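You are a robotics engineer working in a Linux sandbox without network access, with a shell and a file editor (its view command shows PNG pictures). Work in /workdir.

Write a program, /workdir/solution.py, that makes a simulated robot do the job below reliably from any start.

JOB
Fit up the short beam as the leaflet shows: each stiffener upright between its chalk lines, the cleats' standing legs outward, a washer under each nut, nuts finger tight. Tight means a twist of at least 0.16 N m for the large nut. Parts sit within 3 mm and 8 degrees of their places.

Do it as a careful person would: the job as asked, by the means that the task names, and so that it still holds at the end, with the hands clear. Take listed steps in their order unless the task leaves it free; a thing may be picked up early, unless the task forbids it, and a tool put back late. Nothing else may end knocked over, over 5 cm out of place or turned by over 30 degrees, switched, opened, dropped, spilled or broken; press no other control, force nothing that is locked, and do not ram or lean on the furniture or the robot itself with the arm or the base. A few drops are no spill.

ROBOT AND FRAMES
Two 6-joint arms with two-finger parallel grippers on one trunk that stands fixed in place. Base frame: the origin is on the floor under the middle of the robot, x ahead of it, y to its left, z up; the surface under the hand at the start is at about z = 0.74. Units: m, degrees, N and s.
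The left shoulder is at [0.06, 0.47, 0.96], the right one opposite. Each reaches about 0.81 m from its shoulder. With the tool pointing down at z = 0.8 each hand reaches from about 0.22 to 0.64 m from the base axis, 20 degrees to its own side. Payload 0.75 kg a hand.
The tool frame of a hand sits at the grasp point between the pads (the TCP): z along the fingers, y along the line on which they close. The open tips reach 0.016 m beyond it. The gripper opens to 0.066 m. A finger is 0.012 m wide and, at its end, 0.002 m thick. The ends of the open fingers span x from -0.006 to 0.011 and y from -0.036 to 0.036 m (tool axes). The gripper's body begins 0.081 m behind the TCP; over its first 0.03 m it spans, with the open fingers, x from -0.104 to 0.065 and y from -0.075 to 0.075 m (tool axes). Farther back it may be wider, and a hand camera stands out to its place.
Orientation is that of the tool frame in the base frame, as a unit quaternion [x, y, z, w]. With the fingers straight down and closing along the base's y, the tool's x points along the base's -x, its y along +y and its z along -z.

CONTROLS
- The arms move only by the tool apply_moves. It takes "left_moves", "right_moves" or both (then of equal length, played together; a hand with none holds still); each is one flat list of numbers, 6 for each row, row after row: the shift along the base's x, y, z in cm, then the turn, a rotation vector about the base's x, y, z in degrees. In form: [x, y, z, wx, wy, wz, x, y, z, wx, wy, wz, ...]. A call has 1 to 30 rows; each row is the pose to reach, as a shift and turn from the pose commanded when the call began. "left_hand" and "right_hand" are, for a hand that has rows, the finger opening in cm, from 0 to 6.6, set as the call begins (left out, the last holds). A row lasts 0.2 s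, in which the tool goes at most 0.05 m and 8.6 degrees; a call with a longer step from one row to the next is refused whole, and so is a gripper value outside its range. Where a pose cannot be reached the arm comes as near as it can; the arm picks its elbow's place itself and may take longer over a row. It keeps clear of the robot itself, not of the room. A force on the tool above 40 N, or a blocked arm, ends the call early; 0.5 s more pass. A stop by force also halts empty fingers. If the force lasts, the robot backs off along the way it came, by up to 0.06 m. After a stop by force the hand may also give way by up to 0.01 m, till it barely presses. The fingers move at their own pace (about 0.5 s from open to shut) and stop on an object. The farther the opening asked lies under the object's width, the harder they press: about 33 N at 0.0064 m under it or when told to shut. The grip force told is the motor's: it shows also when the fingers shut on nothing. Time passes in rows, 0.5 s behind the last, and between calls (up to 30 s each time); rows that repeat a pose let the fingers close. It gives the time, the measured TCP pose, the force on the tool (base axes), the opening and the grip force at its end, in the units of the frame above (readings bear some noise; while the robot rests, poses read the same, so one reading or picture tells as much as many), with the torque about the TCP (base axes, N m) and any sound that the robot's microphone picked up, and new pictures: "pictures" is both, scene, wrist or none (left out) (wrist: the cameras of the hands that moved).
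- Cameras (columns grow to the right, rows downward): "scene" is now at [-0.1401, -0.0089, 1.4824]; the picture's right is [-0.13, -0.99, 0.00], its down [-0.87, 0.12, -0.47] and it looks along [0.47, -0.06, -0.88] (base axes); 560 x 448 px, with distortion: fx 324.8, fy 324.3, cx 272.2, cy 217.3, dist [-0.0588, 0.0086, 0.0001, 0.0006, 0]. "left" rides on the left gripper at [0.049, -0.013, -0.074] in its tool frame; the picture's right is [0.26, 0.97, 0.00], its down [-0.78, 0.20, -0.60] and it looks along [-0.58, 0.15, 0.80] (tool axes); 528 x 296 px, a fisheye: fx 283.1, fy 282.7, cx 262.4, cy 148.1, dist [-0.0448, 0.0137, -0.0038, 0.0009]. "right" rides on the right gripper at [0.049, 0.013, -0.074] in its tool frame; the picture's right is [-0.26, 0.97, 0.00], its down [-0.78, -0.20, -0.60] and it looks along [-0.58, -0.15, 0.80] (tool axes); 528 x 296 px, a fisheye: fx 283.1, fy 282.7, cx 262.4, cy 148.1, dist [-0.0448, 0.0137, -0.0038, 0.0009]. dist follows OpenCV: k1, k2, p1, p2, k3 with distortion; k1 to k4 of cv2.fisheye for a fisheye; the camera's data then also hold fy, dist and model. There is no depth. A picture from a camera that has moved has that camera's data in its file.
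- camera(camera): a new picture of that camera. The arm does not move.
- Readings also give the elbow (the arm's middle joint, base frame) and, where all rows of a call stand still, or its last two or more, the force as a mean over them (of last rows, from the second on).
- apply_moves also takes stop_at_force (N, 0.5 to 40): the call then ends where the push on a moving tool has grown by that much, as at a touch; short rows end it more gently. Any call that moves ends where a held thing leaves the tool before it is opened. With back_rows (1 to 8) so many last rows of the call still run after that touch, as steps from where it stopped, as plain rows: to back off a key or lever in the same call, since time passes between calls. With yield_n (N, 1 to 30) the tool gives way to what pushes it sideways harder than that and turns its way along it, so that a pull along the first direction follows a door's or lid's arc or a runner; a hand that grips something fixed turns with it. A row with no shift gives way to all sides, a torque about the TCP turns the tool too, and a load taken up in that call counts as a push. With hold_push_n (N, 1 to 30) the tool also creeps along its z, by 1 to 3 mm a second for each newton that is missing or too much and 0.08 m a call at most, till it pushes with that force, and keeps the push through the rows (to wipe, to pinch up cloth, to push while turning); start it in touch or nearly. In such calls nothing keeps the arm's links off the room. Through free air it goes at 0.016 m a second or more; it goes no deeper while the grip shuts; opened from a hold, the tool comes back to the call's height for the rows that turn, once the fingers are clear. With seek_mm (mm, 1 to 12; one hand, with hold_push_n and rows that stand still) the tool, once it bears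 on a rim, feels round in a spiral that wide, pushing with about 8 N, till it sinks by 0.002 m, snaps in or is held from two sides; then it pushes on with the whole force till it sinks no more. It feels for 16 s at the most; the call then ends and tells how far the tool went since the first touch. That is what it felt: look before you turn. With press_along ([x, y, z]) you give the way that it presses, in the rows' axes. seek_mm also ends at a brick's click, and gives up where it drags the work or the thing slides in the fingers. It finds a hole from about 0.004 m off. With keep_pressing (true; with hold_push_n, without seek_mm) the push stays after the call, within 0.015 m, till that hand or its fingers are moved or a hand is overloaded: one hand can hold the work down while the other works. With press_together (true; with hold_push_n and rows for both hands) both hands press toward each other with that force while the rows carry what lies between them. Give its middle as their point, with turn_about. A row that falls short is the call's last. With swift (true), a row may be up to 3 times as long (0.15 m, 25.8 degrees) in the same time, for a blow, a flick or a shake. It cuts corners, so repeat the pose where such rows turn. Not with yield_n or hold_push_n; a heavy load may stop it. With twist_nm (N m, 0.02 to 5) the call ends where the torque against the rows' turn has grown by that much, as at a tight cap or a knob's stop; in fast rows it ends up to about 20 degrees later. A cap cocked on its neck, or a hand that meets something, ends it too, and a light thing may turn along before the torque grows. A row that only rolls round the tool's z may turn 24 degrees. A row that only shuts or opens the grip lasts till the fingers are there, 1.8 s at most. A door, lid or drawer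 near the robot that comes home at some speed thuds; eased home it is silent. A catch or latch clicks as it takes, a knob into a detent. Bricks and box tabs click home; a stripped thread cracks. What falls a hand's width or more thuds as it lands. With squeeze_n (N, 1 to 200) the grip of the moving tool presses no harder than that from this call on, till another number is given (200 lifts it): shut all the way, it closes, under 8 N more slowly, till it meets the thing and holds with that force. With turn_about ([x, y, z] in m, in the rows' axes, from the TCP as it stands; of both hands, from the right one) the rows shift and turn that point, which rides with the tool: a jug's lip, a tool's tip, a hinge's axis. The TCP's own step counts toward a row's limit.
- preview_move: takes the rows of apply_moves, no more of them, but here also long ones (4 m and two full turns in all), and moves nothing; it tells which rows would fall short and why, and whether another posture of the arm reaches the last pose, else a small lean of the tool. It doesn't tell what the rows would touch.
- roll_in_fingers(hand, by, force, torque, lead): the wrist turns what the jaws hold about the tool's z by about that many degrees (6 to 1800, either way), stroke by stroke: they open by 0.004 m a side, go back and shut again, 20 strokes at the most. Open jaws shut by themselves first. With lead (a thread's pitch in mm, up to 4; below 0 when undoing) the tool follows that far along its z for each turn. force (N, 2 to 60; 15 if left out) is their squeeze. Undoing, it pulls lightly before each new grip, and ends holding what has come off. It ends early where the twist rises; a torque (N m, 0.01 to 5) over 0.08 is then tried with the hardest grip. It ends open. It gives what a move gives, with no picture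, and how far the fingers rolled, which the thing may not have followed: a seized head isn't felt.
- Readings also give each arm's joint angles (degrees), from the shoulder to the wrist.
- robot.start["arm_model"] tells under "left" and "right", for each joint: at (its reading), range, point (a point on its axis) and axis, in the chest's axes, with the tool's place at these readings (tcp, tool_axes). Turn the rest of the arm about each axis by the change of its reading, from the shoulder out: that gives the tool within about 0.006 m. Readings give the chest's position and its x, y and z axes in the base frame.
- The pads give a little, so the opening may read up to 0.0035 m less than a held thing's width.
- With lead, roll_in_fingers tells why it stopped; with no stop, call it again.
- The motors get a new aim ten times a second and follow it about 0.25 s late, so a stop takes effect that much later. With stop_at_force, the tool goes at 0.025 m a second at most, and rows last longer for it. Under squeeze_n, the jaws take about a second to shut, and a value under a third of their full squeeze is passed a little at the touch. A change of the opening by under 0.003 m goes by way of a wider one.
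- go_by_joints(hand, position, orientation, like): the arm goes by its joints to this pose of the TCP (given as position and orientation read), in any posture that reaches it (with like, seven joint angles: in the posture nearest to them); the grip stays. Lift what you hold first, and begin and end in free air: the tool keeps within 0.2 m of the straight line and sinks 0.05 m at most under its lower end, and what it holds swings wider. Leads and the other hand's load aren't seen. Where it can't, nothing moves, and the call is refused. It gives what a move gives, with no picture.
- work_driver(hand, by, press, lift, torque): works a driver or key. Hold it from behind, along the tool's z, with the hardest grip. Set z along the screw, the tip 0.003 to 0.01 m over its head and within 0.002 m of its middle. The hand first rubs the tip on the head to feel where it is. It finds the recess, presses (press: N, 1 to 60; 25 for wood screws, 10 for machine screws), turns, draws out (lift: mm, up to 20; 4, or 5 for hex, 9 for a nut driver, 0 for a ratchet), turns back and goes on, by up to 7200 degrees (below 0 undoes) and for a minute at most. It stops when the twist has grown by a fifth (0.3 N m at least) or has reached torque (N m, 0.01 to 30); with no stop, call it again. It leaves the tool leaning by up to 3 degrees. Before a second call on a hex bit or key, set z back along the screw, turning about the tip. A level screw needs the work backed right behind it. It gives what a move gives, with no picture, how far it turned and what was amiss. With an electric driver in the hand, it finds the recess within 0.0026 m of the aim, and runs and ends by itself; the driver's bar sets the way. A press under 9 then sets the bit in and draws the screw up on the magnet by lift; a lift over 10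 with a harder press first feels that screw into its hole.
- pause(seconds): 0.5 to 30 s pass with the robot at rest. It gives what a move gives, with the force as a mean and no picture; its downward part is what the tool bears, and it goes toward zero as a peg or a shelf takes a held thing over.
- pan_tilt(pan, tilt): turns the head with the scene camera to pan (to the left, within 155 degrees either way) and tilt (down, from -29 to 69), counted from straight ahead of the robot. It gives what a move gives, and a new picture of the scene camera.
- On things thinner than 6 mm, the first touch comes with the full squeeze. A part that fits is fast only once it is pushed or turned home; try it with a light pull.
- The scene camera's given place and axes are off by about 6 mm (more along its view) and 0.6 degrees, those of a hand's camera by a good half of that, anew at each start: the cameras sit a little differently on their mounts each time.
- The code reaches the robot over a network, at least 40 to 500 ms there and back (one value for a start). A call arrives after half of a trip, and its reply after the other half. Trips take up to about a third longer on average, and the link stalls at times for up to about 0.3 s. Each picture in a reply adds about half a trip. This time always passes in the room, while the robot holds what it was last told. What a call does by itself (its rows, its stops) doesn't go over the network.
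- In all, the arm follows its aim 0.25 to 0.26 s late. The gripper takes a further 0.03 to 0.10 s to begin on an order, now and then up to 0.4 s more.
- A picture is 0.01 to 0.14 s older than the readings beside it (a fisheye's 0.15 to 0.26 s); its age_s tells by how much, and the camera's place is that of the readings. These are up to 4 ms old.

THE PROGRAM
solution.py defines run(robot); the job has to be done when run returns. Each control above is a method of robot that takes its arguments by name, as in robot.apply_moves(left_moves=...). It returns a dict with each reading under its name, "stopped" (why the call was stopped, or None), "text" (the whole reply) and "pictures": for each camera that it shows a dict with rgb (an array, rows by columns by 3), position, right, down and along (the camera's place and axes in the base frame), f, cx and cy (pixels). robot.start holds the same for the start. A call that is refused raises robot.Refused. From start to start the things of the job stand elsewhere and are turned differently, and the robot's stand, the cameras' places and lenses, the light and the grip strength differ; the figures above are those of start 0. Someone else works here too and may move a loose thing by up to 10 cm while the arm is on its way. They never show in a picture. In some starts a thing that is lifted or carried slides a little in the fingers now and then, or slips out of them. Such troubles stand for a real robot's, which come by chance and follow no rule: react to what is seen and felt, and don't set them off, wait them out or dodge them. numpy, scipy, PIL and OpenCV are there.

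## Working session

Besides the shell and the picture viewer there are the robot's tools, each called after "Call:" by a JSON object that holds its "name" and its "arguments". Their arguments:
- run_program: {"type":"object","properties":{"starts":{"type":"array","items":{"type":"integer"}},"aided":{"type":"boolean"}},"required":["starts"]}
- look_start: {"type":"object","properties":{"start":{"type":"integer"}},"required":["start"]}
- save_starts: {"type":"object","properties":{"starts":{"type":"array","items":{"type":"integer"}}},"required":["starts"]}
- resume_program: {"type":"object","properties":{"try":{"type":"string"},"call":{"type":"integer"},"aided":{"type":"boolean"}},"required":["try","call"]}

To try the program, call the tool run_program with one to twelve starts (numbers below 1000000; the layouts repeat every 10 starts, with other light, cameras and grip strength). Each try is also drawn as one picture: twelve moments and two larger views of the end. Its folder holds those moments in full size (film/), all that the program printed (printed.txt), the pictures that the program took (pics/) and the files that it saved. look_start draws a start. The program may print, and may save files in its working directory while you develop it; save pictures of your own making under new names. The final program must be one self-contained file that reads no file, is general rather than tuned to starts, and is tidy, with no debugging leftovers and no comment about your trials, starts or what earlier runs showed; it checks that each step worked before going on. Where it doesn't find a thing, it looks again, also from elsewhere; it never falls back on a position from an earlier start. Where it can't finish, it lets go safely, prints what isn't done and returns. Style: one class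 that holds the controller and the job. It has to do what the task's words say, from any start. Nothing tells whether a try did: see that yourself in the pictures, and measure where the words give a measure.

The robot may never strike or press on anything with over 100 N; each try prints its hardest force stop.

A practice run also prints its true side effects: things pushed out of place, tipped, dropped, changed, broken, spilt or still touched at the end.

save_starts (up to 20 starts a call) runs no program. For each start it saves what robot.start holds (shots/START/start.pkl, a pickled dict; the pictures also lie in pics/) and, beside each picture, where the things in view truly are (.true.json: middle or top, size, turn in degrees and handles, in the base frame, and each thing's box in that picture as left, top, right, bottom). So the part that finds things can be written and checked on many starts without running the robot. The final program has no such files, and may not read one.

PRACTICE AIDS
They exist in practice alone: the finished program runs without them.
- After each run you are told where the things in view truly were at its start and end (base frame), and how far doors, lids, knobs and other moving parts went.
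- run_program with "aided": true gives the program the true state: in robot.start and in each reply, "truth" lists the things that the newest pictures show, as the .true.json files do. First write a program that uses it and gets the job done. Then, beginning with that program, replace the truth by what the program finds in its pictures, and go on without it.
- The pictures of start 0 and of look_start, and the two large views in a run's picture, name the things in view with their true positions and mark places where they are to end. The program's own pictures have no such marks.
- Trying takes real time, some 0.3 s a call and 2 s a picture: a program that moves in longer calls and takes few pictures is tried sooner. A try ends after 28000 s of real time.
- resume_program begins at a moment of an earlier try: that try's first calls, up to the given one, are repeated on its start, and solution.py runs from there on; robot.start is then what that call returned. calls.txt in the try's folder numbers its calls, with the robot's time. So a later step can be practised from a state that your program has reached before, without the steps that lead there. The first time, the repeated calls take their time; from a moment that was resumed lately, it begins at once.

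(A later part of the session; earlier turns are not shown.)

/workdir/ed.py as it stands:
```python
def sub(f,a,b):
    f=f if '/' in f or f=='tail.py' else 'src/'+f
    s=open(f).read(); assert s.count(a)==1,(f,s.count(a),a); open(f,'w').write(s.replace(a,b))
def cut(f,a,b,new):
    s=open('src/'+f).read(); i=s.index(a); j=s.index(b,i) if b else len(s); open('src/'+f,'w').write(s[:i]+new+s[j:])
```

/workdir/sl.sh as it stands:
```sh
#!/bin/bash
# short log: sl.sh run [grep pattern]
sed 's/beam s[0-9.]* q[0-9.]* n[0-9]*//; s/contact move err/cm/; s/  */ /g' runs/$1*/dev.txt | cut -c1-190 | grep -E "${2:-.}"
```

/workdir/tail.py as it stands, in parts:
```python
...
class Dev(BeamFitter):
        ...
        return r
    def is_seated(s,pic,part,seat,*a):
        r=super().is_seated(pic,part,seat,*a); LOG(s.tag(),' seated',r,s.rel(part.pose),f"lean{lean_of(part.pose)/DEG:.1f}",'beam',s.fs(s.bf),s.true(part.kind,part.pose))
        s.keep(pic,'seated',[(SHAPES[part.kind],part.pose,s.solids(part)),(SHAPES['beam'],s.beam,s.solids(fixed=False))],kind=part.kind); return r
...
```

Call:
{"name": "run_program", "arguments": {"starts": [45,46,47,50,51,55,56,58,59,600,607,502], "aided": true}}

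```text
start 45: the program ran to its end; ended at 1266 s after 529 calls; force stops 0; side effects: none; picture: runs/025_start45/film.png
truly, at the start (base frame, m): stiffener plate middle [0.3, 0.295, 0.762], turned -90.0 degrees; end cleat middle [0.568, 0.253, 0.765], turned -166.0 degrees; stiffener plate middle [0.3, -0.395, 0.762], turned -90.0 degrees; end cleat middle [0.415, -0.321, 0.765], turned 19.0 degrees; thick washer middle [0.27, 0.136, 0.758], turned -90.0 degrees; thick washer middle [0.27, 0.082, 0.758], turned -90.0 degrees; thick washer middle [0.27, 0.028, 0.758], turned -90.0 degrees; thick washer middle [0.27, -0.026, 0.758], turned -90.0 degrees; large nut middle [0.324, -0.02, 0.746], turned 15.0 degrees; large nut middle [0.345, -0.222, 0.746], turned 42.0 degrees; large nut middle [0.219, -0.161, 0.746], turned 24.0 degrees; large nut middle [0.224, -0.222, 0.746], turned 33.0 degrees; beam leaflet middle [0.663, -0.114, 0.873], turned -92.0 degrees
truly, at the end (base frame, m): stiffener plate middle [0.446, -0.005, 0.814], turned 0.0 degrees; end cleat middle [0.446, 0.114, 0.82], turned 90.0 degrees; stiffener plate middle [0.446, -0.094, 0.814], turned -180.0 degrees; end cleat middle [0.446, -0.212, 0.82], turned -90.0 degrees; thick washer middle [0.417, 0.1, 0.803], turned -29.0 degrees; thick washer middle [0.474, 0.1, 0.803], turned -18.0 degrees; large nut middle [0.473, 0.1, 0.812], turned 124.0 degrees; large nut middle [0.473, -0.2, 0.812], turned -155.0 degrees; large nut middle [0.417, 0.1, 0.812], turned -87.0 degrees; large nut middle [0.417, -0.2, 0.812], turned 29.0 degrees
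The beam is fitted up.

start 46: the program ran to its end; ended at 2108 s after 908 calls; force stops 0; side effects: none; picture: runs/025_start46/film.png
truly, at the start (base frame, m): stiffener plate middle [0.45, 0.245, 0.762], turned -90.0 degrees; end cleat middle [0.667, 0.215, 0.765], turned -101.0 degrees; stiffener plate middle [0.45, -0.445, 0.762], turned -90.0 degrees; end cleat middle [0.601, -0.422, 0.765], turned -73.0 degrees; thick washer middle [0.42, 0.086, 0.758], turned -90.0 degrees; thick washer middle [0.42, 0.032, 0.758], turned -90.0 degrees; thick washer middle [0.42, -0.022, 0.758], turned -90.0 degrees; thick washer middle [0.42, -0.076, 0.758], turned -90.0 degrees; large nut middle [0.381, -0.146, 0.746], turned -72.0 degrees; large nut middle [0.37, -0.203, 0.746], turned 27.0 degrees; large nut middle [0.436, -0.243, 0.746], turned 1.0 degrees; large nut middle [0.504, -0.333, 0.746], turned 15.0 degrees
truly, at the end (base frame, m): stiffener plate middle [0.595, -0.056, 0.814], turned 180.0 degrees; end cleat middle [0.594, 0.063, 0.82], turned 90.0 degrees; stiffener plate middle [0.595, -0.146, 0.814], turned -180.0 degrees; end cleat middle [0.595, -0.263, 0.82], turned -90.0 degrees; thick washer middle [0.567, 0.05, 0.803], turned -98.0 degrees; thick washer middle [0.623, 0.051, 0.803], turned -84.0 degrees; large nut middle [0.567, 0.05, 0.812], turned 15.0 degrees; large nut middle [0.623, 0.05, 0.812], turned 44.0 degrees; large nut middle [0.567, -0.25, 0.812], turned 133.0 degrees; large nut middle [0.623, -0.25, 0.812], turned 37.0 degrees
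Trouble: the fingers missed a nut
The beam is fitted up.

start 47: the program ran to its end; ended at 1972 s after 927 calls; force stops 0; side effects: none; picture: runs/025_start47/film.png
truly, at the start (base frame, m): stiffener plate middle [0.45, 0.295, 0.762], turned -90.0 degrees; end cleat middle [0.706, 0.299, 0.765], turned 25.0 degrees; stiffener plate middle [0.45, -0.395, 0.762], turned -90.0 degrees; end cleat middle [0.699, -0.393, 0.765], turned 112.0 degrees; thick washer middle [0.42, 0.136, 0.758], turned -90.0 degrees; thick washer middle [0.42, 0.082, 0.758], turned -90.0 degrees; thick washer middle [0.42, 0.028, 0.758], turned -90.0 degrees; thick washer middle [0.42, -0.026, 0.758], turned -90.0 degrees; large nut middle [0.474, -0.004, 0.746], turned 156.0 degrees; large nut middle [0.377, -0.107, 0.746], turned 18.0 degrees; large nut middle [0.503, -0.078, 0.747], turned 44.0 degrees; large nut middle [0.539, -0.298, 0.746], turned 44.0 degrees
truly, at the end (base frame, m): stiffener plate middle [0.595, -0.005, 0.814], turned 180.0 degrees; end cleat middle [0.594, 0.113, 0.82], turned 90.0 degrees; stiffener plate middle [0.595, -0.094, 0.814], turned -179.0 degrees; end cleat middle [0.596, -0.211, 0.82], turned -90.0 degrees; thick washer middle [0.567, 0.1, 0.803], turned -73.0 degrees; thick washer middle [0.623, 0.101, 0.803], turned -112.0 degrees; thick washer middle [0.567, -0.2, 0.803], turned -153.0 degrees; thick washer middle [0.623, -0.2, 0.803], turned -130.0 degrees; large nut middle [0.567, 0.1, 0.812], turned -143.0 degrees; large nut middle [0.567, -0.2, 0.812], turned 137.0 degrees; large nut middle [0.623, 0.1, 0.812], turned 71.0 degrees; large nut middle [0.623, -0.2, 0.812], turned 33.0 degrees
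Trouble: the washer has slid too far in the fingers
Trouble: the fingers missed a nut
The beam is fitted up.

start 50: the program crashed; ended at 289 s after 107 calls; force stops 0; side effects: none; picture: runs/025_start50/film.png
truly, at the start (base frame, m): stiffener plate middle [0.3, 0.295, 0.762], turned -90.0 degrees; end cleat middle [0.418, 0.22, 0.765], turned -128.0 degrees; stiffener plate middle [0.3, -0.395, 0.762], turned -90.0 degrees; end cleat middle [0.492, -0.298, 0.765], turned 25.0 degrees; thick washer middle [0.27, 0.136, 0.758], turned -90.0 degrees; thick washer middle [0.27, 0.082, 0.758], turned -90.0 degrees; thick washer middle [0.27, 0.028, 0.758], turned -90.0 degrees; thick washer middle [0.27, -0.026, 0.758], turned -90.0 degrees; large nut middle [0.35, -0.04, 0.746], turned -119.0 degrees; large nut middle [0.26, -0.122, 0.746], turned -15.0 degrees; large nut middle [0.374, -0.26, 0.746], turned 1.0 degrees; large nut middle [0.236, -0.258, 0.746], turned 17.0 degrees; beam leaflet middle [0.674, 0.011, 0.873], turned -76.0 degrees
truly, at the end (base frame, m): stiffener plate middle [0.444, -0.005, 0.814], turned 0.0 degrees; end cleat middle [0.446, 0.113, 0.82], turned 90.0 degrees; stiffener plate middle [0.446, -0.096, 0.814], turned 180.0 degrees; end cleat middle [0.446, -0.212, 0.82], turned -89.0 degrees; thick washer middle [0.27, 0.136, 0.758], turned -90.0 degrees; thick washer middle [0.27, 0.082, 0.758], turned -90.0 degrees; thick washer middle [0.27, 0.028, 0.758], turned -90.0 degrees; thick washer middle [0.27, -0.026, 0.758], turned -90.0 degrees; large nut middle [0.35, -0.04, 0.746], turned -119.0 degrees; large nut middle [0.26, -0.122, 0.746], turned -15.0 degrees; large nut middle [0.374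, -0.26, 0.746], turned 1.0 degrees; large nut middle [0.236, -0.258, 0.746], turned 17.0 degrees; beam leaflet middle [0.674, 0.011, 0.873], turned -76.0 degrees
Trouble: the cleat is not on its seat
Traceback (most recent call last):
  File "solution.py", line 2649, in run
    try: s.do_job()
         ~~~~~~~~^^
  File "solution.py", line 2483, in do_job
    step()
    ~~~~^^
  File "solution.py", line 2469, in fit_up
    self.advance(kind) if kind else self.inspect()
    ~~~~~~~~~~~~^^^^^^
  File "solution.py", line 2549, in advance
    def advance(s,kind): s.state(); return super().advance(kind)
                                           ~~~~~~~~~~~~~~~^^^^^^
  File "solution.py", line 2396, in advance
    self.scout(kind)
    ~~~~~~~~~~^^^^^^
  File "solution.py", line 1594, in scout
    self.notice_seated(pic, kind)
    ~~~~~~~~~~~~~~~~~~^^^^^^^^^^^
  File "solution.py", line 1513, in notice_seated
    elif kind != "nut" and not self.is_seated(pic, part, seat, share=0.78):
                               ~~~~~~~~~~~~~~^^^^^^^^^^^^^^^^^^^^^^^^^^^^^
TypeError: Dev.is_seated() got an unexpected keyword argument 'share'

start 51: the program crashed; ended at 159 s after 62 calls; force stops 0; side effects: none; picture: runs/025_start51/film.png
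truly, at the start (base frame, m): stiffener plate middle [0.35, 0.345, 0.762], turned -90.0 degrees; end cleat middle [0.452, 0.301, 0.765], turned 29.0 degrees; stiffener plate middle [0.35, -0.345, 0.762], turned -90.0 degrees; end cleat middle [0.535, -0.289, 0.765], turned 69.0 degrees; thick washer middle [0.32, 0.186, 0.758], turned -90.0 degrees; thick washer middle [0.32, 0.132, 0.758], turned -90.0 degrees; thick washer middle [0.32, 0.078, 0.758], turned -90.0 degrees; thick washer middle [0.32, 0.024, 0.758], turned -90.0 degrees; large nut middle [0.364, -0.045, 0.746], turned 138.0 degrees; large nut middle [0.437, -0.223, 0.746], turned 18.0 degrees; large nut middle [0.379, -0.2, 0.746], turned 13.0 degrees; large nut middle [0.433, -0.307, 0.746], turned 30.0 degrees
truly, at the end (base frame, m): stiffener plate middle [0.495, 0.046, 0.814], turned 0.0 degrees; end cleat middle [0.665, 0.411, 0.744], turned -151.0 degrees; stiffener plate middle [0.495, -0.046, 0.814], turned -180.0 degrees; end cleat middle [0.535, -0.289, 0.765], turned 69.0 degrees; thick washer middle [0.32, 0.186, 0.758], turned -90.0 degrees; thick washer middle [0.32, 0.132, 0.758], turned -90.0 degrees; thick washer middle [0.32, 0.078, 0.758], turned -90.0 degrees; thick washer middle [0.32, 0.024, 0.758], turned -90.0 degrees; large nut middle [0.364, -0.045, 0.746], turned 138.0 degrees; large nut middle [0.437, -0.223, 0.746], turned 18.0 degrees; large nut middle [0.379, -0.2, 0.746], turned 13.0 degrees; large nut middle [0.433, -0.307, 0.746], turned 30.0 degrees; beam leaflet middle [0.75, -0.006, 0.873], turned -79.0 degrees
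Trouble: the left arm's move ended early: stopped in row 17 (left hand): the held thing left the tool; the commanded pose is now the measured one
Traceback (most recent call last):
  File "solution.py", line 2649, in run
    try: s.do_job()
         ~~~~~~~~^^
  File "solution.py", line 2483, in do_job
    step()
    ~~~~^^
  File "solution.py", line 2469, in fit_up
    self.advance(kind) if kind else self.inspect()
    ~~~~~~~~~~~~^^^^^^
  File "solution.py", line 2549, in advance
    def advance(s,kind): s.state(); return super().advance(kind)
                                           ~~~~~~~~~~~~~~~^^^^^^
  File "solution.py", line 2396, in advance
    self.scout(kind)
    ~~~~~~~~~~^^^^^^
  File "solution.py", line 1594, in scout
    self.notice_seated(pic, kind)
    ~~~~~~~~~~~~~~~~~~^^^^^^^^^^^
  File "solution.py", line 1513, in notice_seated
    elif kind != "nut" and not self.is_seated(pic, part, seat, share=0.78):
                               ~~~~~~~~~~~~~~^^^^^^^^^^^^^^^^^^^^^^^^^^^^^
TypeError: Dev.is_seated() got an unexpected keyword argument 'share'

start 55: the program ran to its end; ended at 3482 s after 307 calls; force stops 0; side effects: none; picture: runs/025_start55/film.png
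truly, at the start (base frame, m): stiffener plate middle [0.3, 0.295, 0.762], turned -90.0 degrees; end cleat middle [0.568, 0.253, 0.765], turned -166.0 degrees; stiffener plate middle [0.3, -0.395, 0.762], turned -90.0 degrees; end cleat middle [0.415, -0.321, 0.765], turned 19.0 degrees; thick washer middle [0.27, 0.136, 0.758], turned -90.0 degrees; thick washer middle [0.27, 0.082, 0.758], turned -90.0 degrees; thick washer middle [0.27, 0.028, 0.758], turned -90.0 degrees; thick washer middle [0.27, -0.026, 0.758], turned -90.0 degrees; large nut middle [0.324, -0.02, 0.746], turned 15.0 degrees; large nut middle [0.345, -0.222, 0.746], turned 42.0 degrees; large nut middle [0.219, -0.161, 0.746], turned 24.0 degrees; large nut middle [0.224, -0.222, 0.746], turned 33.0 degrees; beam leaflet middle [0.663, -0.114, 0.873], turned -92.0 degrees
truly, at the end (base frame, m): stiffener plate middle [0.445, -0.005, 0.814], turned 0.0 degrees; end cleat middle [0.568, 0.253, 0.765], turned -166.0 degrees; stiffener plate middle [0.445, -0.093, 0.814], turned 180.0 degrees; end cleat middle [0.415, -0.321, 0.765], turned 19.0 degrees; thick washer middle [0.27, 0.136, 0.758], turned -90.0 degrees; thick washer middle [0.27, 0.082, 0.758], turned -90.0 degrees; thick washer middle [0.27, 0.028, 0.758], turned -90.0 degrees; thick washer middle [0.27, -0.026, 0.758], turned -90.0 degrees; large nut middle [0.324, -0.02, 0.746], turned 15.0 degrees; large nut middle [0.345, -0.222, 0.746], turned 42.0 degrees; large nut middle [0.219, -0.161, 0.746], turned 24.0 degrees; large nut middle [0.224, -0.222, 0.746], turned 33.0 degrees
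Trouble: the stiffener is not on its seat
Trouble: a stiffener was not found
Trouble: a stiffener was not found
Trouble: a stiffener was not found
Trouble: a stiffener was not found
Trouble: a stiffener was not found
Not done: 1 x stiffener, 2 x cleat, 4 x washer, 4 x nut

start 56: the program ran to its end; ended at 2157 s after 1008 calls; force stops 0; side effects: none; picture: runs/025_start56/film.png
truly, at the start (base frame, m): stiffener plate middle [0.45, 0.245, 0.762], turned -90.0 degrees; end cleat middle [0.667, 0.215, 0.765], turned -101.0 degrees; stiffener plate middle [0.45, -0.445, 0.762], turned -90.0 degrees; end cleat middle [0.601, -0.422, 0.765], turned -73.0 degrees; thick washer middle [0.42, 0.086, 0.758], turned -90.0 degrees; thick washer middle [0.42, 0.032, 0.758], turned -90.0 degrees; thick washer middle [0.42, -0.022, 0.758], turned -90.0 degrees; thick washer middle [0.42, -0.076, 0.758], turned -90.0 degrees; large nut middle [0.381, -0.146, 0.746], turned -72.0 degrees; large nut middle [0.37, -0.203, 0.746], turned 27.0 degrees; large nut middle [0.436, -0.243, 0.746], turned 1.0 degrees; large nut middle [0.504, -0.333, 0.746], turned 15.0 degrees
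truly, at the end (base frame, m): stiffener plate middle [0.594, -0.055, 0.814], turned 180.0 degrees; end cleat middle [0.596, 0.063, 0.82], turned 88.0 degrees; stiffener plate middle [0.595, -0.145, 0.814], turned -180.0 degrees; end cleat middle [0.595, -0.264, 0.82], turned -90.0 degrees; thick washer middle [0.623, 0.051, 0.803], turned -125.0 degrees; thick washer middle [0.567, 0.051, 0.803], turned -91.0 degrees; large nut middle [0.623, 0.05, 0.812], turned -45.0 degrees; large nut middle [0.567, 0.05, 0.812], turned -42.0 degrees; large nut middle [0.567, -0.25, 0.812], turned 133.0 degrees; large nut middle [0.623, -0.25, 0.812], turned 38.0 degrees
Trouble: the fingers missed a nut
Trouble: the fingers missed a nut
The beam is fitted up.

start 58: the program ran to its end; ended at 1627 s after 856 calls; force stops 0; side effects: none; picture: runs/025_start58/film.png
truly, at the start (base frame, m): stiffener plate middle [0.45, 0.345, 0.762], turned -90.0 degrees; end cleat middle [0.62, 0.324, 0.765], turned -178.0 degrees; stiffener plate middle [0.45, -0.345, 0.762], turned -90.0 degrees; end cleat middle [0.602, -0.367, 0.765], turned -100.0 degrees; thick washer middle [0.42, 0.186, 0.758], turned -90.0 degrees; thick washer middle [0.42, 0.132, 0.758], turned -90.0 degrees; thick washer middle [0.42, 0.078, 0.758], turned -90.0 degrees; thick washer middle [0.42, 0.024, 0.758], turned -90.0 degrees; large nut middle [0.461, -0.12, 0.746], turned 8.0 degrees; large nut middle [0.498, -0.01, 0.746], turned 49.0 degrees; large nut middle [0.469, -0.2, 0.746], turned 37.0 degrees; large nut middle [0.499, -0.276, 0.746], turned 164.0 degrees
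truly, at the end (base frame, m): stiffener plate middle [0.596, 0.046, 0.814], turned 1.0 degrees; end cleat middle [0.596, 0.164, 0.82], turned 90.0 degrees; stiffener plate middle [0.595, -0.045, 0.814], turned -180.0 degrees; end cleat middle [0.596, -0.163, 0.82], turned -90.0 degrees; thick washer middle [0.567, 0.151, 0.803], turned -66.0 degrees; thick washer middle [0.623, 0.151, 0.803], turned -176.0 degrees; large nut middle [0.567, 0.15, 0.812], turned 59.0 degrees; large nut middle [0.623, 0.15, 0.812], turned 91.0 degrees; large nut middle [0.567, -0.15, 0.812], turned 129.0 degrees; large nut middle [0.623, -0.15, 0.812], turned 142.0 degrees
The beam is fitted up.

start 59: the program crashed; ended at 171 s after 74 calls; force stops 0; side effects: none; picture: runs/025_start59/film.png
truly, at the start (base frame, m): stiffener plate middle [0.35, 0.395, 0.762], turned -90.0 degrees; end cleat middle [0.627, 0.36, 0.765], turned 97.0 degrees; stiffener plate middle [0.35, -0.295, 0.762], turned -90.0 degrees; end cleat middle [0.459, -0.188, 0.765], turned 5.0 degrees; thick washer middle [0.32, 0.236, 0.758], turned -90.0 degrees; thick washer middle [0.32, 0.182, 0.758], turned -90.0 degrees; thick washer middle [0.32, 0.128, 0.758], turned -90.0 degrees; thick washer middle [0.32, 0.074, 0.758], turned -90.0 degrees; large nut middle [0.344, 0.014, 0.746], turned 169.0 degrees; large nut middle [0.381, 0.081, 0.746], turned 11.0 degrees; large nut middle [0.374, -0.167, 0.746], turned 6.0 degrees; large nut middle [0.27, -0.122, 0.746], turned 82.0 degrees; beam leaflet middle [0.74, 0.06, 0.873], turned -77.0 degrees
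truly, at the end (base frame, m): stiffener plate middle [0.496, 0.096, 0.814], turned 0.0 degrees; end cleat middle [0.63, 0.347, 0.765], turned 105.0 degrees; stiffener plate middle [0.495, 0.006, 0.814], turned 180.0 degrees; end cleat middle [0.459, -0.188, 0.765], turned 5.0 degrees; thick washer middle [0.32, 0.236, 0.758], turned -90.0 degrees; thick washer middle [0.32, 0.182, 0.758], turned -90.0 degrees; thick washer middle [0.32, 0.128, 0.758], turned -90.0 degrees; thick washer middle [0.32, 0.074, 0.758], turned -90.0 degrees; large nut middle [0.344, 0.014, 0.746], turned 169.0 degrees; large nut middle [0.381, 0.081, 0.746], turned 11.0 degrees; large nut middle [0.374, -0.167, 0.746], turned 6.0 degrees; large nut middle [0.27, -0.122, 0.746], turned 82.0 degrees; beam leaflet middle [0.74, 0.06, 0.873], turned -77.0 degrees
Trouble: the left arm's move ended early: stopped in row 13 (left hand): the held thing left the tool; the commanded pose is now the measured one
Traceback (most recent call last):
  File "solution.py", line 2649, in run
    try: s.do_job()
         ~~~~~~~~^^
  File "solution.py", line 2483, in do_job
    step()
    ~~~~^^
  File "solution.py", line 2469, in fit_up
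    self.advance(kind) if kind else self.inspect()
    ~~~~~~~~~~~~^^^^^^
  File "solution.py", line 2549, in advance
    def advance(s,kind): s.state(); return super().advance(kind)
                                           ~~~~~~~~~~~~~~~^^^^^^
  File "solution.py", line 2396, in advance
    self.scout(kind)
    ~~~~~~~~~~^^^^^^
  File "solution.py", line 1594, in scout
    self.notice_seated(pic, kind)
    ~~~~~~~~~~~~~~~~~~^^^^^^^^^^^
  File "solution.py", line 1513, in notice_seated
    elif kind != "nut" and not self.is_seated(pic, part, seat, share=0.78):
                               ~~~~~~~~~~~~~~^^^^^^^^^^^^^^^^^^^^^^^^^^^^^
TypeError: Dev.is_seated() got an unexpected keyword argument 'share'

start 600: the program crashed; ended at 615 s after 143 calls; force stops 0; side effects: none; picture: runs/025_start600/film.png
truly, at the start (base frame, m): stiffener plate middle [0.3, 0.295, 0.762], turned -90.0 degrees; end cleat middle [0.418, 0.22, 0.765], turned -128.0 degrees; stiffener plate middle [0.3, -0.395, 0.762], turned -90.0 degrees; end cleat middle [0.492, -0.298, 0.765], turned 25.0 degrees; thick washer middle [0.27, 0.136, 0.758], turned -90.0 degrees; thick washer middle [0.27, 0.082, 0.758], turned -90.0 degrees; thick washer middle [0.27, 0.028, 0.758], turned -90.0 degrees; thick washer middle [0.27, -0.026, 0.758], turned -90.0 degrees; large nut middle [0.35, -0.04, 0.746], turned -119.0 degrees; large nut middle [0.26, -0.122, 0.746], turned -15.0 degrees; large nut middle [0.374, -0.26, 0.746], turned 1.0 degrees; large nut middle [0.236, -0.258, 0.746], turned 17.0 degrees; beam leaflet middle [0.674, 0.011, 0.873], turned -76.0 degrees
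truly, at the end (base frame, m): stiffener plate middle [0.445, -0.005, 0.814], turned 0.0 degrees; end cleat middle [0.37, 0.292, 0.795], turned -82.0 degrees; stiffener plate middle [0.445, -0.094, 0.814], turned -180.0 degrees; end cleat middle [0.492, -0.298, 0.765], turned 25.0 degrees; thick washer middle [0.27, 0.136, 0.758], turned -90.0 degrees; thick washer middle [0.27, 0.082, 0.758], turned -90.0 degrees; thick washer middle [0.27, 0.028, 0.758], turned -90.0 degrees; thick washer middle [0.27, -0.026, 0.758], turned -90.0 degrees; large nut middle [0.35, -0.04, 0.746], turned -119.0 degrees; large nut middle [0.26, -0.122, 0.746], turned -15.0 degrees; large nut middle [0.374, -0.26, 0.746], turned 1.0 degrees; large nut middle [0.236, -0.258, 0.746], turned 17.0 degrees; beam leaflet middle [0.674, 0.011, 0.873], turned -76.0 degrees
Trouble: injected drop
Trouble: injected drop
Traceback (most recent call last):
  File "solution.py", line 2649, in run
    try: s.do_job()
         ~~~~~~~~^^
  File "solution.py", line 2483, in do_job
    step()
    ~~~~^^
  File "solution.py", line 2469, in fit_up
    self.advance(kind) if kind else self.inspect()
    ~~~~~~~~~~~~^^^^^^
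  File "solution.py", line 2549, in advance
    def advance(s,kind): s.state(); return super().advance(kind)
                                           ~~~~~~~~~~~~~~~^^^^^^
  File "solution.py", line 2396, in advance
    self.scout(kind)
    ~~~~~~~~~~^^^^^^
  File "solution.py", line 1594, in scout
    self.notice_seated(pic, kind)
    ~~~~~~~~~~~~~~~~~~^^^^^^^^^^^
  File "solution.py", line 1513, in notice_seated
    elif kind != "nut" and not self.is_seated(pic, part, seat, share=0.78):
                               ~~~~~~~~~~~~~~^^^^^^^^^^^^^^^^^^^^^^^^^^^^^
TypeError: Dev.is_seated() got an unexpected keyword argument 'share'

start 607: the program crashed; ended at 255 s after 98 calls; force stops 0; side effects: none; picture: runs/025_start607/film.png
truly, at the start (base frame, m): stiffener plate middle [0.45, 0.295, 0.762], turned -90.0 degrees; end cleat middle [0.706, 0.299, 0.765], turned 25.0 degrees; stiffener plate middle [0.45, -0.395, 0.762], turned -90.0 degrees; end cleat middle [0.699, -0.393, 0.765], turned 112.0 degrees; thick washer middle [0.42, 0.136, 0.758], turned -90.0 degrees; thick washer middle [0.42, 0.082, 0.758], turned -90.0 degrees; thick washer middle [0.42, 0.028, 0.758], turned -90.0 degrees; thick washer middle [0.42, -0.026, 0.758], turned -90.0 degrees; large nut middle [0.474, -0.004, 0.746], turned 156.0 degrees; large nut middle [0.377, -0.107, 0.746], turned 18.0 degrees; large nut middle [0.503, -0.078, 0.747], turned 44.0 degrees; large nut middle [0.539, -0.298, 0.746], turned 44.0 degrees
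truly, at the end (base frame, m): stiffener plate middle [0.595, -0.005, 0.814], turned -180.0 degrees; end cleat middle [0.606, 0.242, 0.765], turned 73.0 degrees; stiffener plate middle [0.595, -0.095, 0.814], turned -180.0 degrees; end cleat middle [0.699, -0.393, 0.765], turned 112.0 degrees; thick washer middle [0.42, 0.136, 0.758], turned -90.0 degrees; thick washer middle [0.42, 0.082, 0.758], turned -90.0 degrees; thick washer middle [0.42, 0.028, 0.758], turned -90.0 degrees; thick washer middle [0.42, -0.026, 0.758], turned -90.0 degrees; large nut middle [0.474, -0.004, 0.746], turned 156.0 degrees; large nut middle [0.377, -0.107, 0.746], turned 18.0 degrees; large nut middle [0.503, -0.078, 0.747], turned 44.0 degrees; large nut middle [0.539, -0.298, 0.746], turned 44.0 degrees
Trouble: injected drop
Trouble: injected drop
Traceback (most recent call last):
  File "solution.py", line 2649, in run
    try: s.do_job()
         ~~~~~~~~^^
  File "solution.py", line 2483, in do_job
    step()
    ~~~~^^
  File "solution.py", line 2469, in fit_up
    self.advance(kind) if kind else self.inspect()
    ~~~~~~~~~~~~^^^^^^
  File "solution.py", line 2549, in advance
    def advance(s,kind): s.state(); return super().advance(kind)
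                                           ~~~~~~~~~~~~~~~^^^^^^
  File "solution.py", line 2396, in advance
    self.scout(kind)
    ~~~~~~~~~~^^^^^^
  File "solution.py", line 1594, in scout
    self.notice_seated(pic, kind)
    ~~~~~~~~~~~~~~~~~~^^^^^^^^^^^
  File "solution.py", line 1513, in notice_seated
    elif kind != "nut" and not self.is_seated(pic, part, seat, share=0.78):
                               ~~~~~~~~~~~~~~^^^^^^^^^^^^^^^^^^^^^^^^^^^^^
TypeError: Dev.is_seated() got an unexpected keyword argument 'share'

start 502: the program crashed; ended at 248 s after 112 calls; force stops 0; side effects: none; picture: runs/025_start502/film.png
truly, at the start (base frame, m): stiffener plate middle [0.35, 0.345, 0.762], turned -90.0 degrees; end cleat middle [0.498, 0.371, 0.765], turned -33.0 degrees; stiffener plate middle [0.35, -0.345, 0.762], turned -90.0 degrees; end cleat middle [0.535, -0.323, 0.765], turned 140.0 degrees; thick washer middle [0.32, 0.186, 0.758], turned -90.0 degrees; thick washer middle [0.32, 0.132, 0.758], turned -90.0 degrees; thick washer middle [0.32, 0.078, 0.758], turned -90.0 degrees; thick washer middle [0.32, 0.024, 0.758], turned -90.0 degrees; large nut middle [0.368, -0.045, 0.746], turned 85.0 degrees; large nut middle [0.292, -0.077, 0.746], turned 35.0 degrees; large nut middle [0.388, -0.178, 0.746], turned 31.0 degrees; large nut middle [0.315, -0.186, 0.746], turned 89.0 degrees
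truly, at the end (base frame, m): stiffener plate middle [0.495, 0.043, 0.814], turned 0.0 degrees; end cleat middle [0.495, 0.163, 0.82], turned 90.0 degrees; stiffener plate middle [0.495, -0.045, 0.814], turned 180.0 degrees; end cleat middle [0.496, -0.162, 0.82], turned -90.0 degrees; thick washer middle [0.32, 0.186, 0.758], turned -90.0 degrees; thick washer middle [0.321, 0.105, 0.748], turned -103.0 degrees; thick washer middle [0.32, 0.076, 0.758], turned -93.0 degrees; thick washer middle [0.32, 0.024, 0.758], turned -90.0 degrees; large nut middle [0.368, -0.045, 0.746], turned 85.0 degrees; large nut middle [0.292, -0.077, 0.746], turned 35.0 degrees; large nut middle [0.388, -0.178, 0.746], turned 31.0 degrees; large nut middle [0.315, -0.186, 0.746], turned 89.0 degrees; beam leaflet middle [0.752, -0.063, 0.873], turned -98.0 degrees
Trouble: injected drop
Traceback (most recent call last):
  File "solution.py", line 2649, in run
    try: s.do_job()
         ~~~~~~~~^^
  File "solution.py", line 2483, in do_job
    step()
    ~~~~^^
  File "solution.py", line 2469, in fit_up
    self.advance(kind) if kind else self.inspect()
    ~~~~~~~~~~~~^^^^^^
  File "solution.py", line 2549, in advance
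    def advance(s,kind): s.state(); return super().advance(kind)
                                           ~~~~~~~~~~~~~~~^^^^^^
  File "solution.py", line 2396, in advance
    self.scout(kind)
    ~~~~~~~~~~^^^^^^
  File "solution.py", line 1594, in scout
    self.notice_seated(pic, kind)
    ~~~~~~~~~~~~~~~~~~^^^^^^^^^^^
  File "solution.py", line 1513, in notice_seated
    elif kind != "nut" and not self.is_seated(pic, part, seat, share=0.78):
                               ~~~~~~~~~~~~~~^^^^^^^^^^^^^^^^^^^^^^^^^^^^^
TypeError: Dev.is_seated() got an unexpected keyword argument 'share'
```

```bash
cd /workdir && python3 - <<'EOF'
from ed import *
sub('tail.py',"def is_seated(s,pic,part,seat,*a):\n        r=super().is_seated(pic,part,seat,*a)","def is_seated(s,pic,part,seat,*a,**k):\n        r=super().is_seated(pic,part,seat,*a,**k)")
EOF
./sl.sh 025_start55 | head -70 | tail -48; echo ======; ./sl.sh 025_start50 | grep -v '^ *\(File\|self\|step\|~\|def\|try\)' | tail -22; cat lk.py ovm.py
```

```text
49/141s cm [0.8 0.9 0.6] F [1.7, 0.9, -1.5] [ 0.9 -44. 48.1] y-18
50/143s cm [0.4 0.2 3.2] F [-1.4, -1.4, 1.9] [ 0.5 -44.8 43.7] y-18
52/147s cm [0.8 1. 1. ] F [-4.5, -3.0, -1.5] [ 2.4 -43.8 43.5] y-0
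55/152s seated False [ -0.1 -42.2 44.6] y-1 lean0.0 true [0.445, -0.093] z0.795 y180 t0
56/155s see False nofit [ -0.1 -42.2 44.6] y-1 moved [0. 0. 0.] true [0.445, -0.093] z0.795 y180 t0
58/167s see False nofit [ -0.1 -42.2 44.6] y-1 moved [0. 0. 0.] true [0.445, -0.093] z0.795 y180 t0
58/167s notice stiffener []
58/167s CONFIRM stiffener [ -0.1 -42.2 44.6] y-1 -> False [ -0.1 -42.2 44.6] y-1 true [0.445, -0.093] z0.795 y180 t0 36s
PRINT Trouble: the stiffener is not on its seat
60/208s notice stiffener []
62/234s survey le[ 656 -110] ra[266 60] wa[265 141] wa[265 87] wa[266 33] wa[266 -21] ho[ 297 -391] ho[296 295] nu[321 -16] nu[ 342 -218] nu[ 221 -218] cl[ 412 -318] cl[563 258]
63/249s notice stiffener []
65/280s notice stiffener []
67/306s notice stiffener []
68/325s notice stiffener []
69/346s notice stiffener []
70/370s notice stiffener []
72/395s notice stiffener []
74/420s notice stiffener []
75/445s notice stiffener []
77/470s notice stiffener []
78/493s notice stiffener []
80/519s notice stiffener []
81/540s notice stiffener [('stiffener', '[ 29.5 -170.9 66.9] y90 L90')]
82/561s see False nofit [ 29.5 -170.9 66.9] y90 L90 moved [0. 0. 0.] true [0.445, -0.093] z0.795 y180 t0
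83/564s see False nofit [ 29.5 -170.9 66.9] y90 L90 moved [0. 0. 0.] true [0.445, -0.093] z0.795 y180 t0
83/564s notice stiffener []
83/564s CONFIRM stiffener [ 29.5 -170.9 66.9] y90 L90 -> False [ 29.5 -170.9 66.9] y90 L90 true [0.445, -0.093] z0.795 y180 t0 40s
85/604s notice stiffener []
87/632s notice stiffener []
89/661s notice stiffener []
90/681s notice stiffener []
91/697s notice stiffener []
93/718s notice stiffener []
95/740s notice stiffener []
97/763s notice stiffener []
98/782s notice stiffener []
99/793s notice stiffener []
101/817s notice stiffener []
102/831s notice stiffener []
103/845s notice stiffener []
104/857s notice stiffener []
PRINT Trouble: a stiffener was not found
106/875s notice stiffener []
108/898s survey le[ 657 -109] ra[266 60] wa[266 141] wa[266 87] wa[266 33] wa[267 -21] ho[ 298 -391] ho[297 295] nu[321 -16] nu[ 343 -218] nu[ 222 -218] cl[ 413 -318] cl[564 258]
109/913s notice stiffener [('stiffener', '[ -63.3 -141.4 42.8] y90')]
110/919s see False nofit [ -63.3 -141.4 42.8] y90 moved [0. 0. 0.] true [0.445, -0.093] z0.795 y180 t0
111/923s see False nofit [ -63.3 -141.4 42.8] y90 moved [0. 0. 0.] true [0.445, -0.093] z0.795 y180 t0
======
81/184s seated True [ 0.2 163.5 44.1] y90 lean0.0 true [0.495, 0.163] z0.795 y90 t0
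81/184s PLAN cleat [ 40.2 -321.6 -12. ] y140 -> 1 seat right c0.6 t-10 h-129>1 0s
83/195s see True s0.88 q0.72 n176 [ 39.4 -322.4 -12.1] y140 moved [-0.7 -0.9 -0.1] true [0.535, -0.323] z0.74 y140 t0
84/196s see True s0.81 q0.68 n189 [ 39.9 -322.3 -11.6] y140 moved [0.5 0.1 0.5] true [0.535, -0.323] z0.74 y140 t0
87/201s grasp w 0.0058 26.0 off [-0.2 0.1 0. ]
89/208s held [-0.3 0.2 1.1] [-0.1 -0.2 0. ] at [ 0.4 -161.2 99.1] y-90 lean0.5 true [0.496, -0.161] z0.851 y-90 t0
90/210s held [-0. 0.1 0.2] [-0.1 0.1 -0. ] beam nofit at [ 1.6 -164.1 75. ] y-90 lean0.2 true [0.498, -0.164] z0.827 y-90 t0
95/216s cm [ 0.1 -0.6 -1.4] F [-0.3, 0.2, -3.9] [ -0.2 -163.1 57. ] y-90
96/217s cm [-0.3 -0.7 -3.7] F [2.0, 0.5, -4.5] [ -0.4 -163.4 43.7] y-90
97/218s cm [0.3 0.7 0.6] F [1.0, -0.6, -2.2] [ 0.2 -161.7 43.2] y-90
100/221s seated True [ 1.2 -161.8 42.8] y-90 lean0.0 true [0.496, -0.162] z0.795 y-90 t0
100/221s PLAN washer [-173.7 131.1 4. ] y-90 -> 0 seat left c0.5 t-10 h-49>-0 1s
102/233s see True s0.99 q0.77 n62 [-175.4 132.4 4.2] y-90 moved [-1.7 1.3 0.2] true [0.32, 0.132] z0.756 y-90 t0
103/234s see True s1.00 q0.79 n78 [-176.2 132.3 5.2] y-90 moved [-0.8 -0.1 1.1] true [0.32, 0.132] z0.756 y-90 t0
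106/238s grasp w 0.0285 26.3 off [-0.6 -0.3 0.1]
107/241s DROP washer 6 14 open [-152.9 132.3 114.8] y-43
 !108 heard: thud
PRINT Trouble: injected drop
Traceback (most recent call last):
TypeError: Dev.is_seated() got an unexpected keyword argument 'share'
112/248s END {'stiffener': 0, 'cleat': 0, 'washer': 3, 'nut': 4}
import pickle
from main import *
from rec import loadlog
from dev import show,mont
np.set_printoptions(precision=1,suppress=True,linewidth=220)
def looks(run,off=0,what=None):
    L=loadlog(run+'/log.pkl'); f=open(run+'/looks.pkl','rb'); out=[]
    while True:
        try: d=SimpleNamespace(**pickle.load(f))
        except EOFError: return out
        if what and d.what not in what: continue
        r=L[d.n-off][2]
        if not r['pictures']: continue
        d.cam,raw=list(r['pictures'].items())[0]; d.pic=picture(raw); d.pic.pose=d.pose; d.reply=r
        d.pic.free=np.unpackbits(d.free)[:d.pic.free.size].reshape(d.pic.free.shape); out.append(d)
import sys,cv2,glob,numpy as np
# ovm.py run:call ... -> v/a.png (overlay pictures of the dev logger)
ims=[]
for a in sys.argv[1:]:
    r,n=a.split(':'); f=sorted(glob.glob(f'runs/{r}/ov/{int(n):04d}_*'),key=lambda f:'see' not in f)[0]
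    im=cv2.imread(f); im=cv2.resize(im,(660,int(660*im.shape[0]/im.shape[1]))); cv2.putText(im,r[9:]+' '+f.split('/')[-1],(5,18),0,0.55,(0,255,255),2); ims.append(im[:372])
ims+=[ims[0]*0]*(len(ims)%2); h=min(i.shape[0] for i in ims)
cv2.imwrite('v/a.png',np.vstack([np.hstack([j[:h] for j in ims[i:i+2]]) for i in range(0,len(ims),2)]))
```

```bash
cd /workdir && sed -i 's#runs/$1\*/dev.txt#runs/$1/dev.txt#' sl.sh && ls runs/025_start55/ov | sed -n 1,40p | tr '\n' ' '; python3 - <<'EOF'
import cv2,numpy as np
fs=['runs/025_start55/ov/0055_seated.jpg','runs/025_start55/ov/0058_id0.jpg','runs/025_start55/ov/0058_id1.jpg','runs/025_start55/ov/0060_notice_stiffener.jpg']
ims=[cv2.imread(f) for f in fs]
cv2.imwrite('v/a.png',np.vstack([np.hstack(ims[:2]),np.hstack(ims[2:])]))
EOF
./sl.sh 025_start50 | grep -v '^ *\(File\|self\|step\|~\|def\|try\)' | tail -14
```

```text
0005_notice_cleat.jpg 0005_notice_nut.jpg 0018_see.jpg 0019_see.jpg 0024_held.jpg 0025_held.jpg 0037_seated.jpg 0039_see.jpg 0040_see.jpg 0044_held.jpg 0045_held.jpg 0055_seated.jpg 0056_see.jpg 0058_id0.jpg 0058_id1.jpg 0058_notice_stiffener.jpg 0058_see.jpg 0060_notice_stiffener.jpg 0062_notice_cleat.jpg 0062_notice_nut.jpg 0062_notice_stiffener.jpg 0063_notice_stiffener.jpg 0065_notice_stiffener.jpg 0067_notice_stiffener.jpg 0068_notice_stiffener.jpg 0069_notice_stiffener.jpg 0070_notice_stiffener.jpg 0072_notice_stiffener.jpg 0074_notice_stiffener.jpg 0075_notice_stiffener.jpg 0077_notice_stiffener.jpg 0078_notice_stiffener.jpg 0080_notice_stiffener.jpg 0081_notice_stiffener.jpg 0082_see.jpg 0083_id0.jpg 0083_id1.jpg 0083_notice_stiffener.jpg 0083_see.jpg 0085_notice_stiffener.jpg 96/239s held [ 0.1 -0. -0. ] [ 0. -0. 0.] at [ -0.7 -163.5 73.6] y-90 lean0.4 true [0.446, -0.214] z0.823 y-90 t1
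99/243s cm [ 0.1 0.4 -0. ] F [0.3, 0.6, -3.0] [ -0.1 -162. 58.4] y-90
100/244s cm [-0.2 0.7 -0.8] F [-0.4, -0.1, -4.4] [ -0.3 -162. 46.5] y-90
101/245s cm [-0.1 0.8 2. ] F [0.0, -0.4, 4.6] [ -0.2 -161.6 44.5] y-90
104/249s seated False [ 1.6 -162.2 42.2] y-89 lean0.0 true [0.446, -0.212] z0.795 y-89 t0
105/252s see False nofit [ 1.6 -162.2 42.2] y-89 moved [0. 0. 0.] true [0.446, -0.212] z0.795 y-89 t0
106/255s see False nofit [ 1.6 -162.2 42.2] y-89 moved [0. 0. 0.] true [0.446, -0.212] z0.795 y-89 t0
106/255s notice cleat []
106/255s CONFIRM cleat [ 1.6 -162.2 42.2] y-89 -> False [ 1.6 -162.2 42.2] y-89 true [0.446, -0.212] z0.795 y-89 t0 96s
PRINT Trouble: the cleat is not on its seat
Traceback (most recent call last):
TypeError: Dev.is_seated() got an unexpected keyword argument 'share'
107/289s END {'stiffener': 0, 'cleat': 0, 'washer': 4, 'nut': 4}
```

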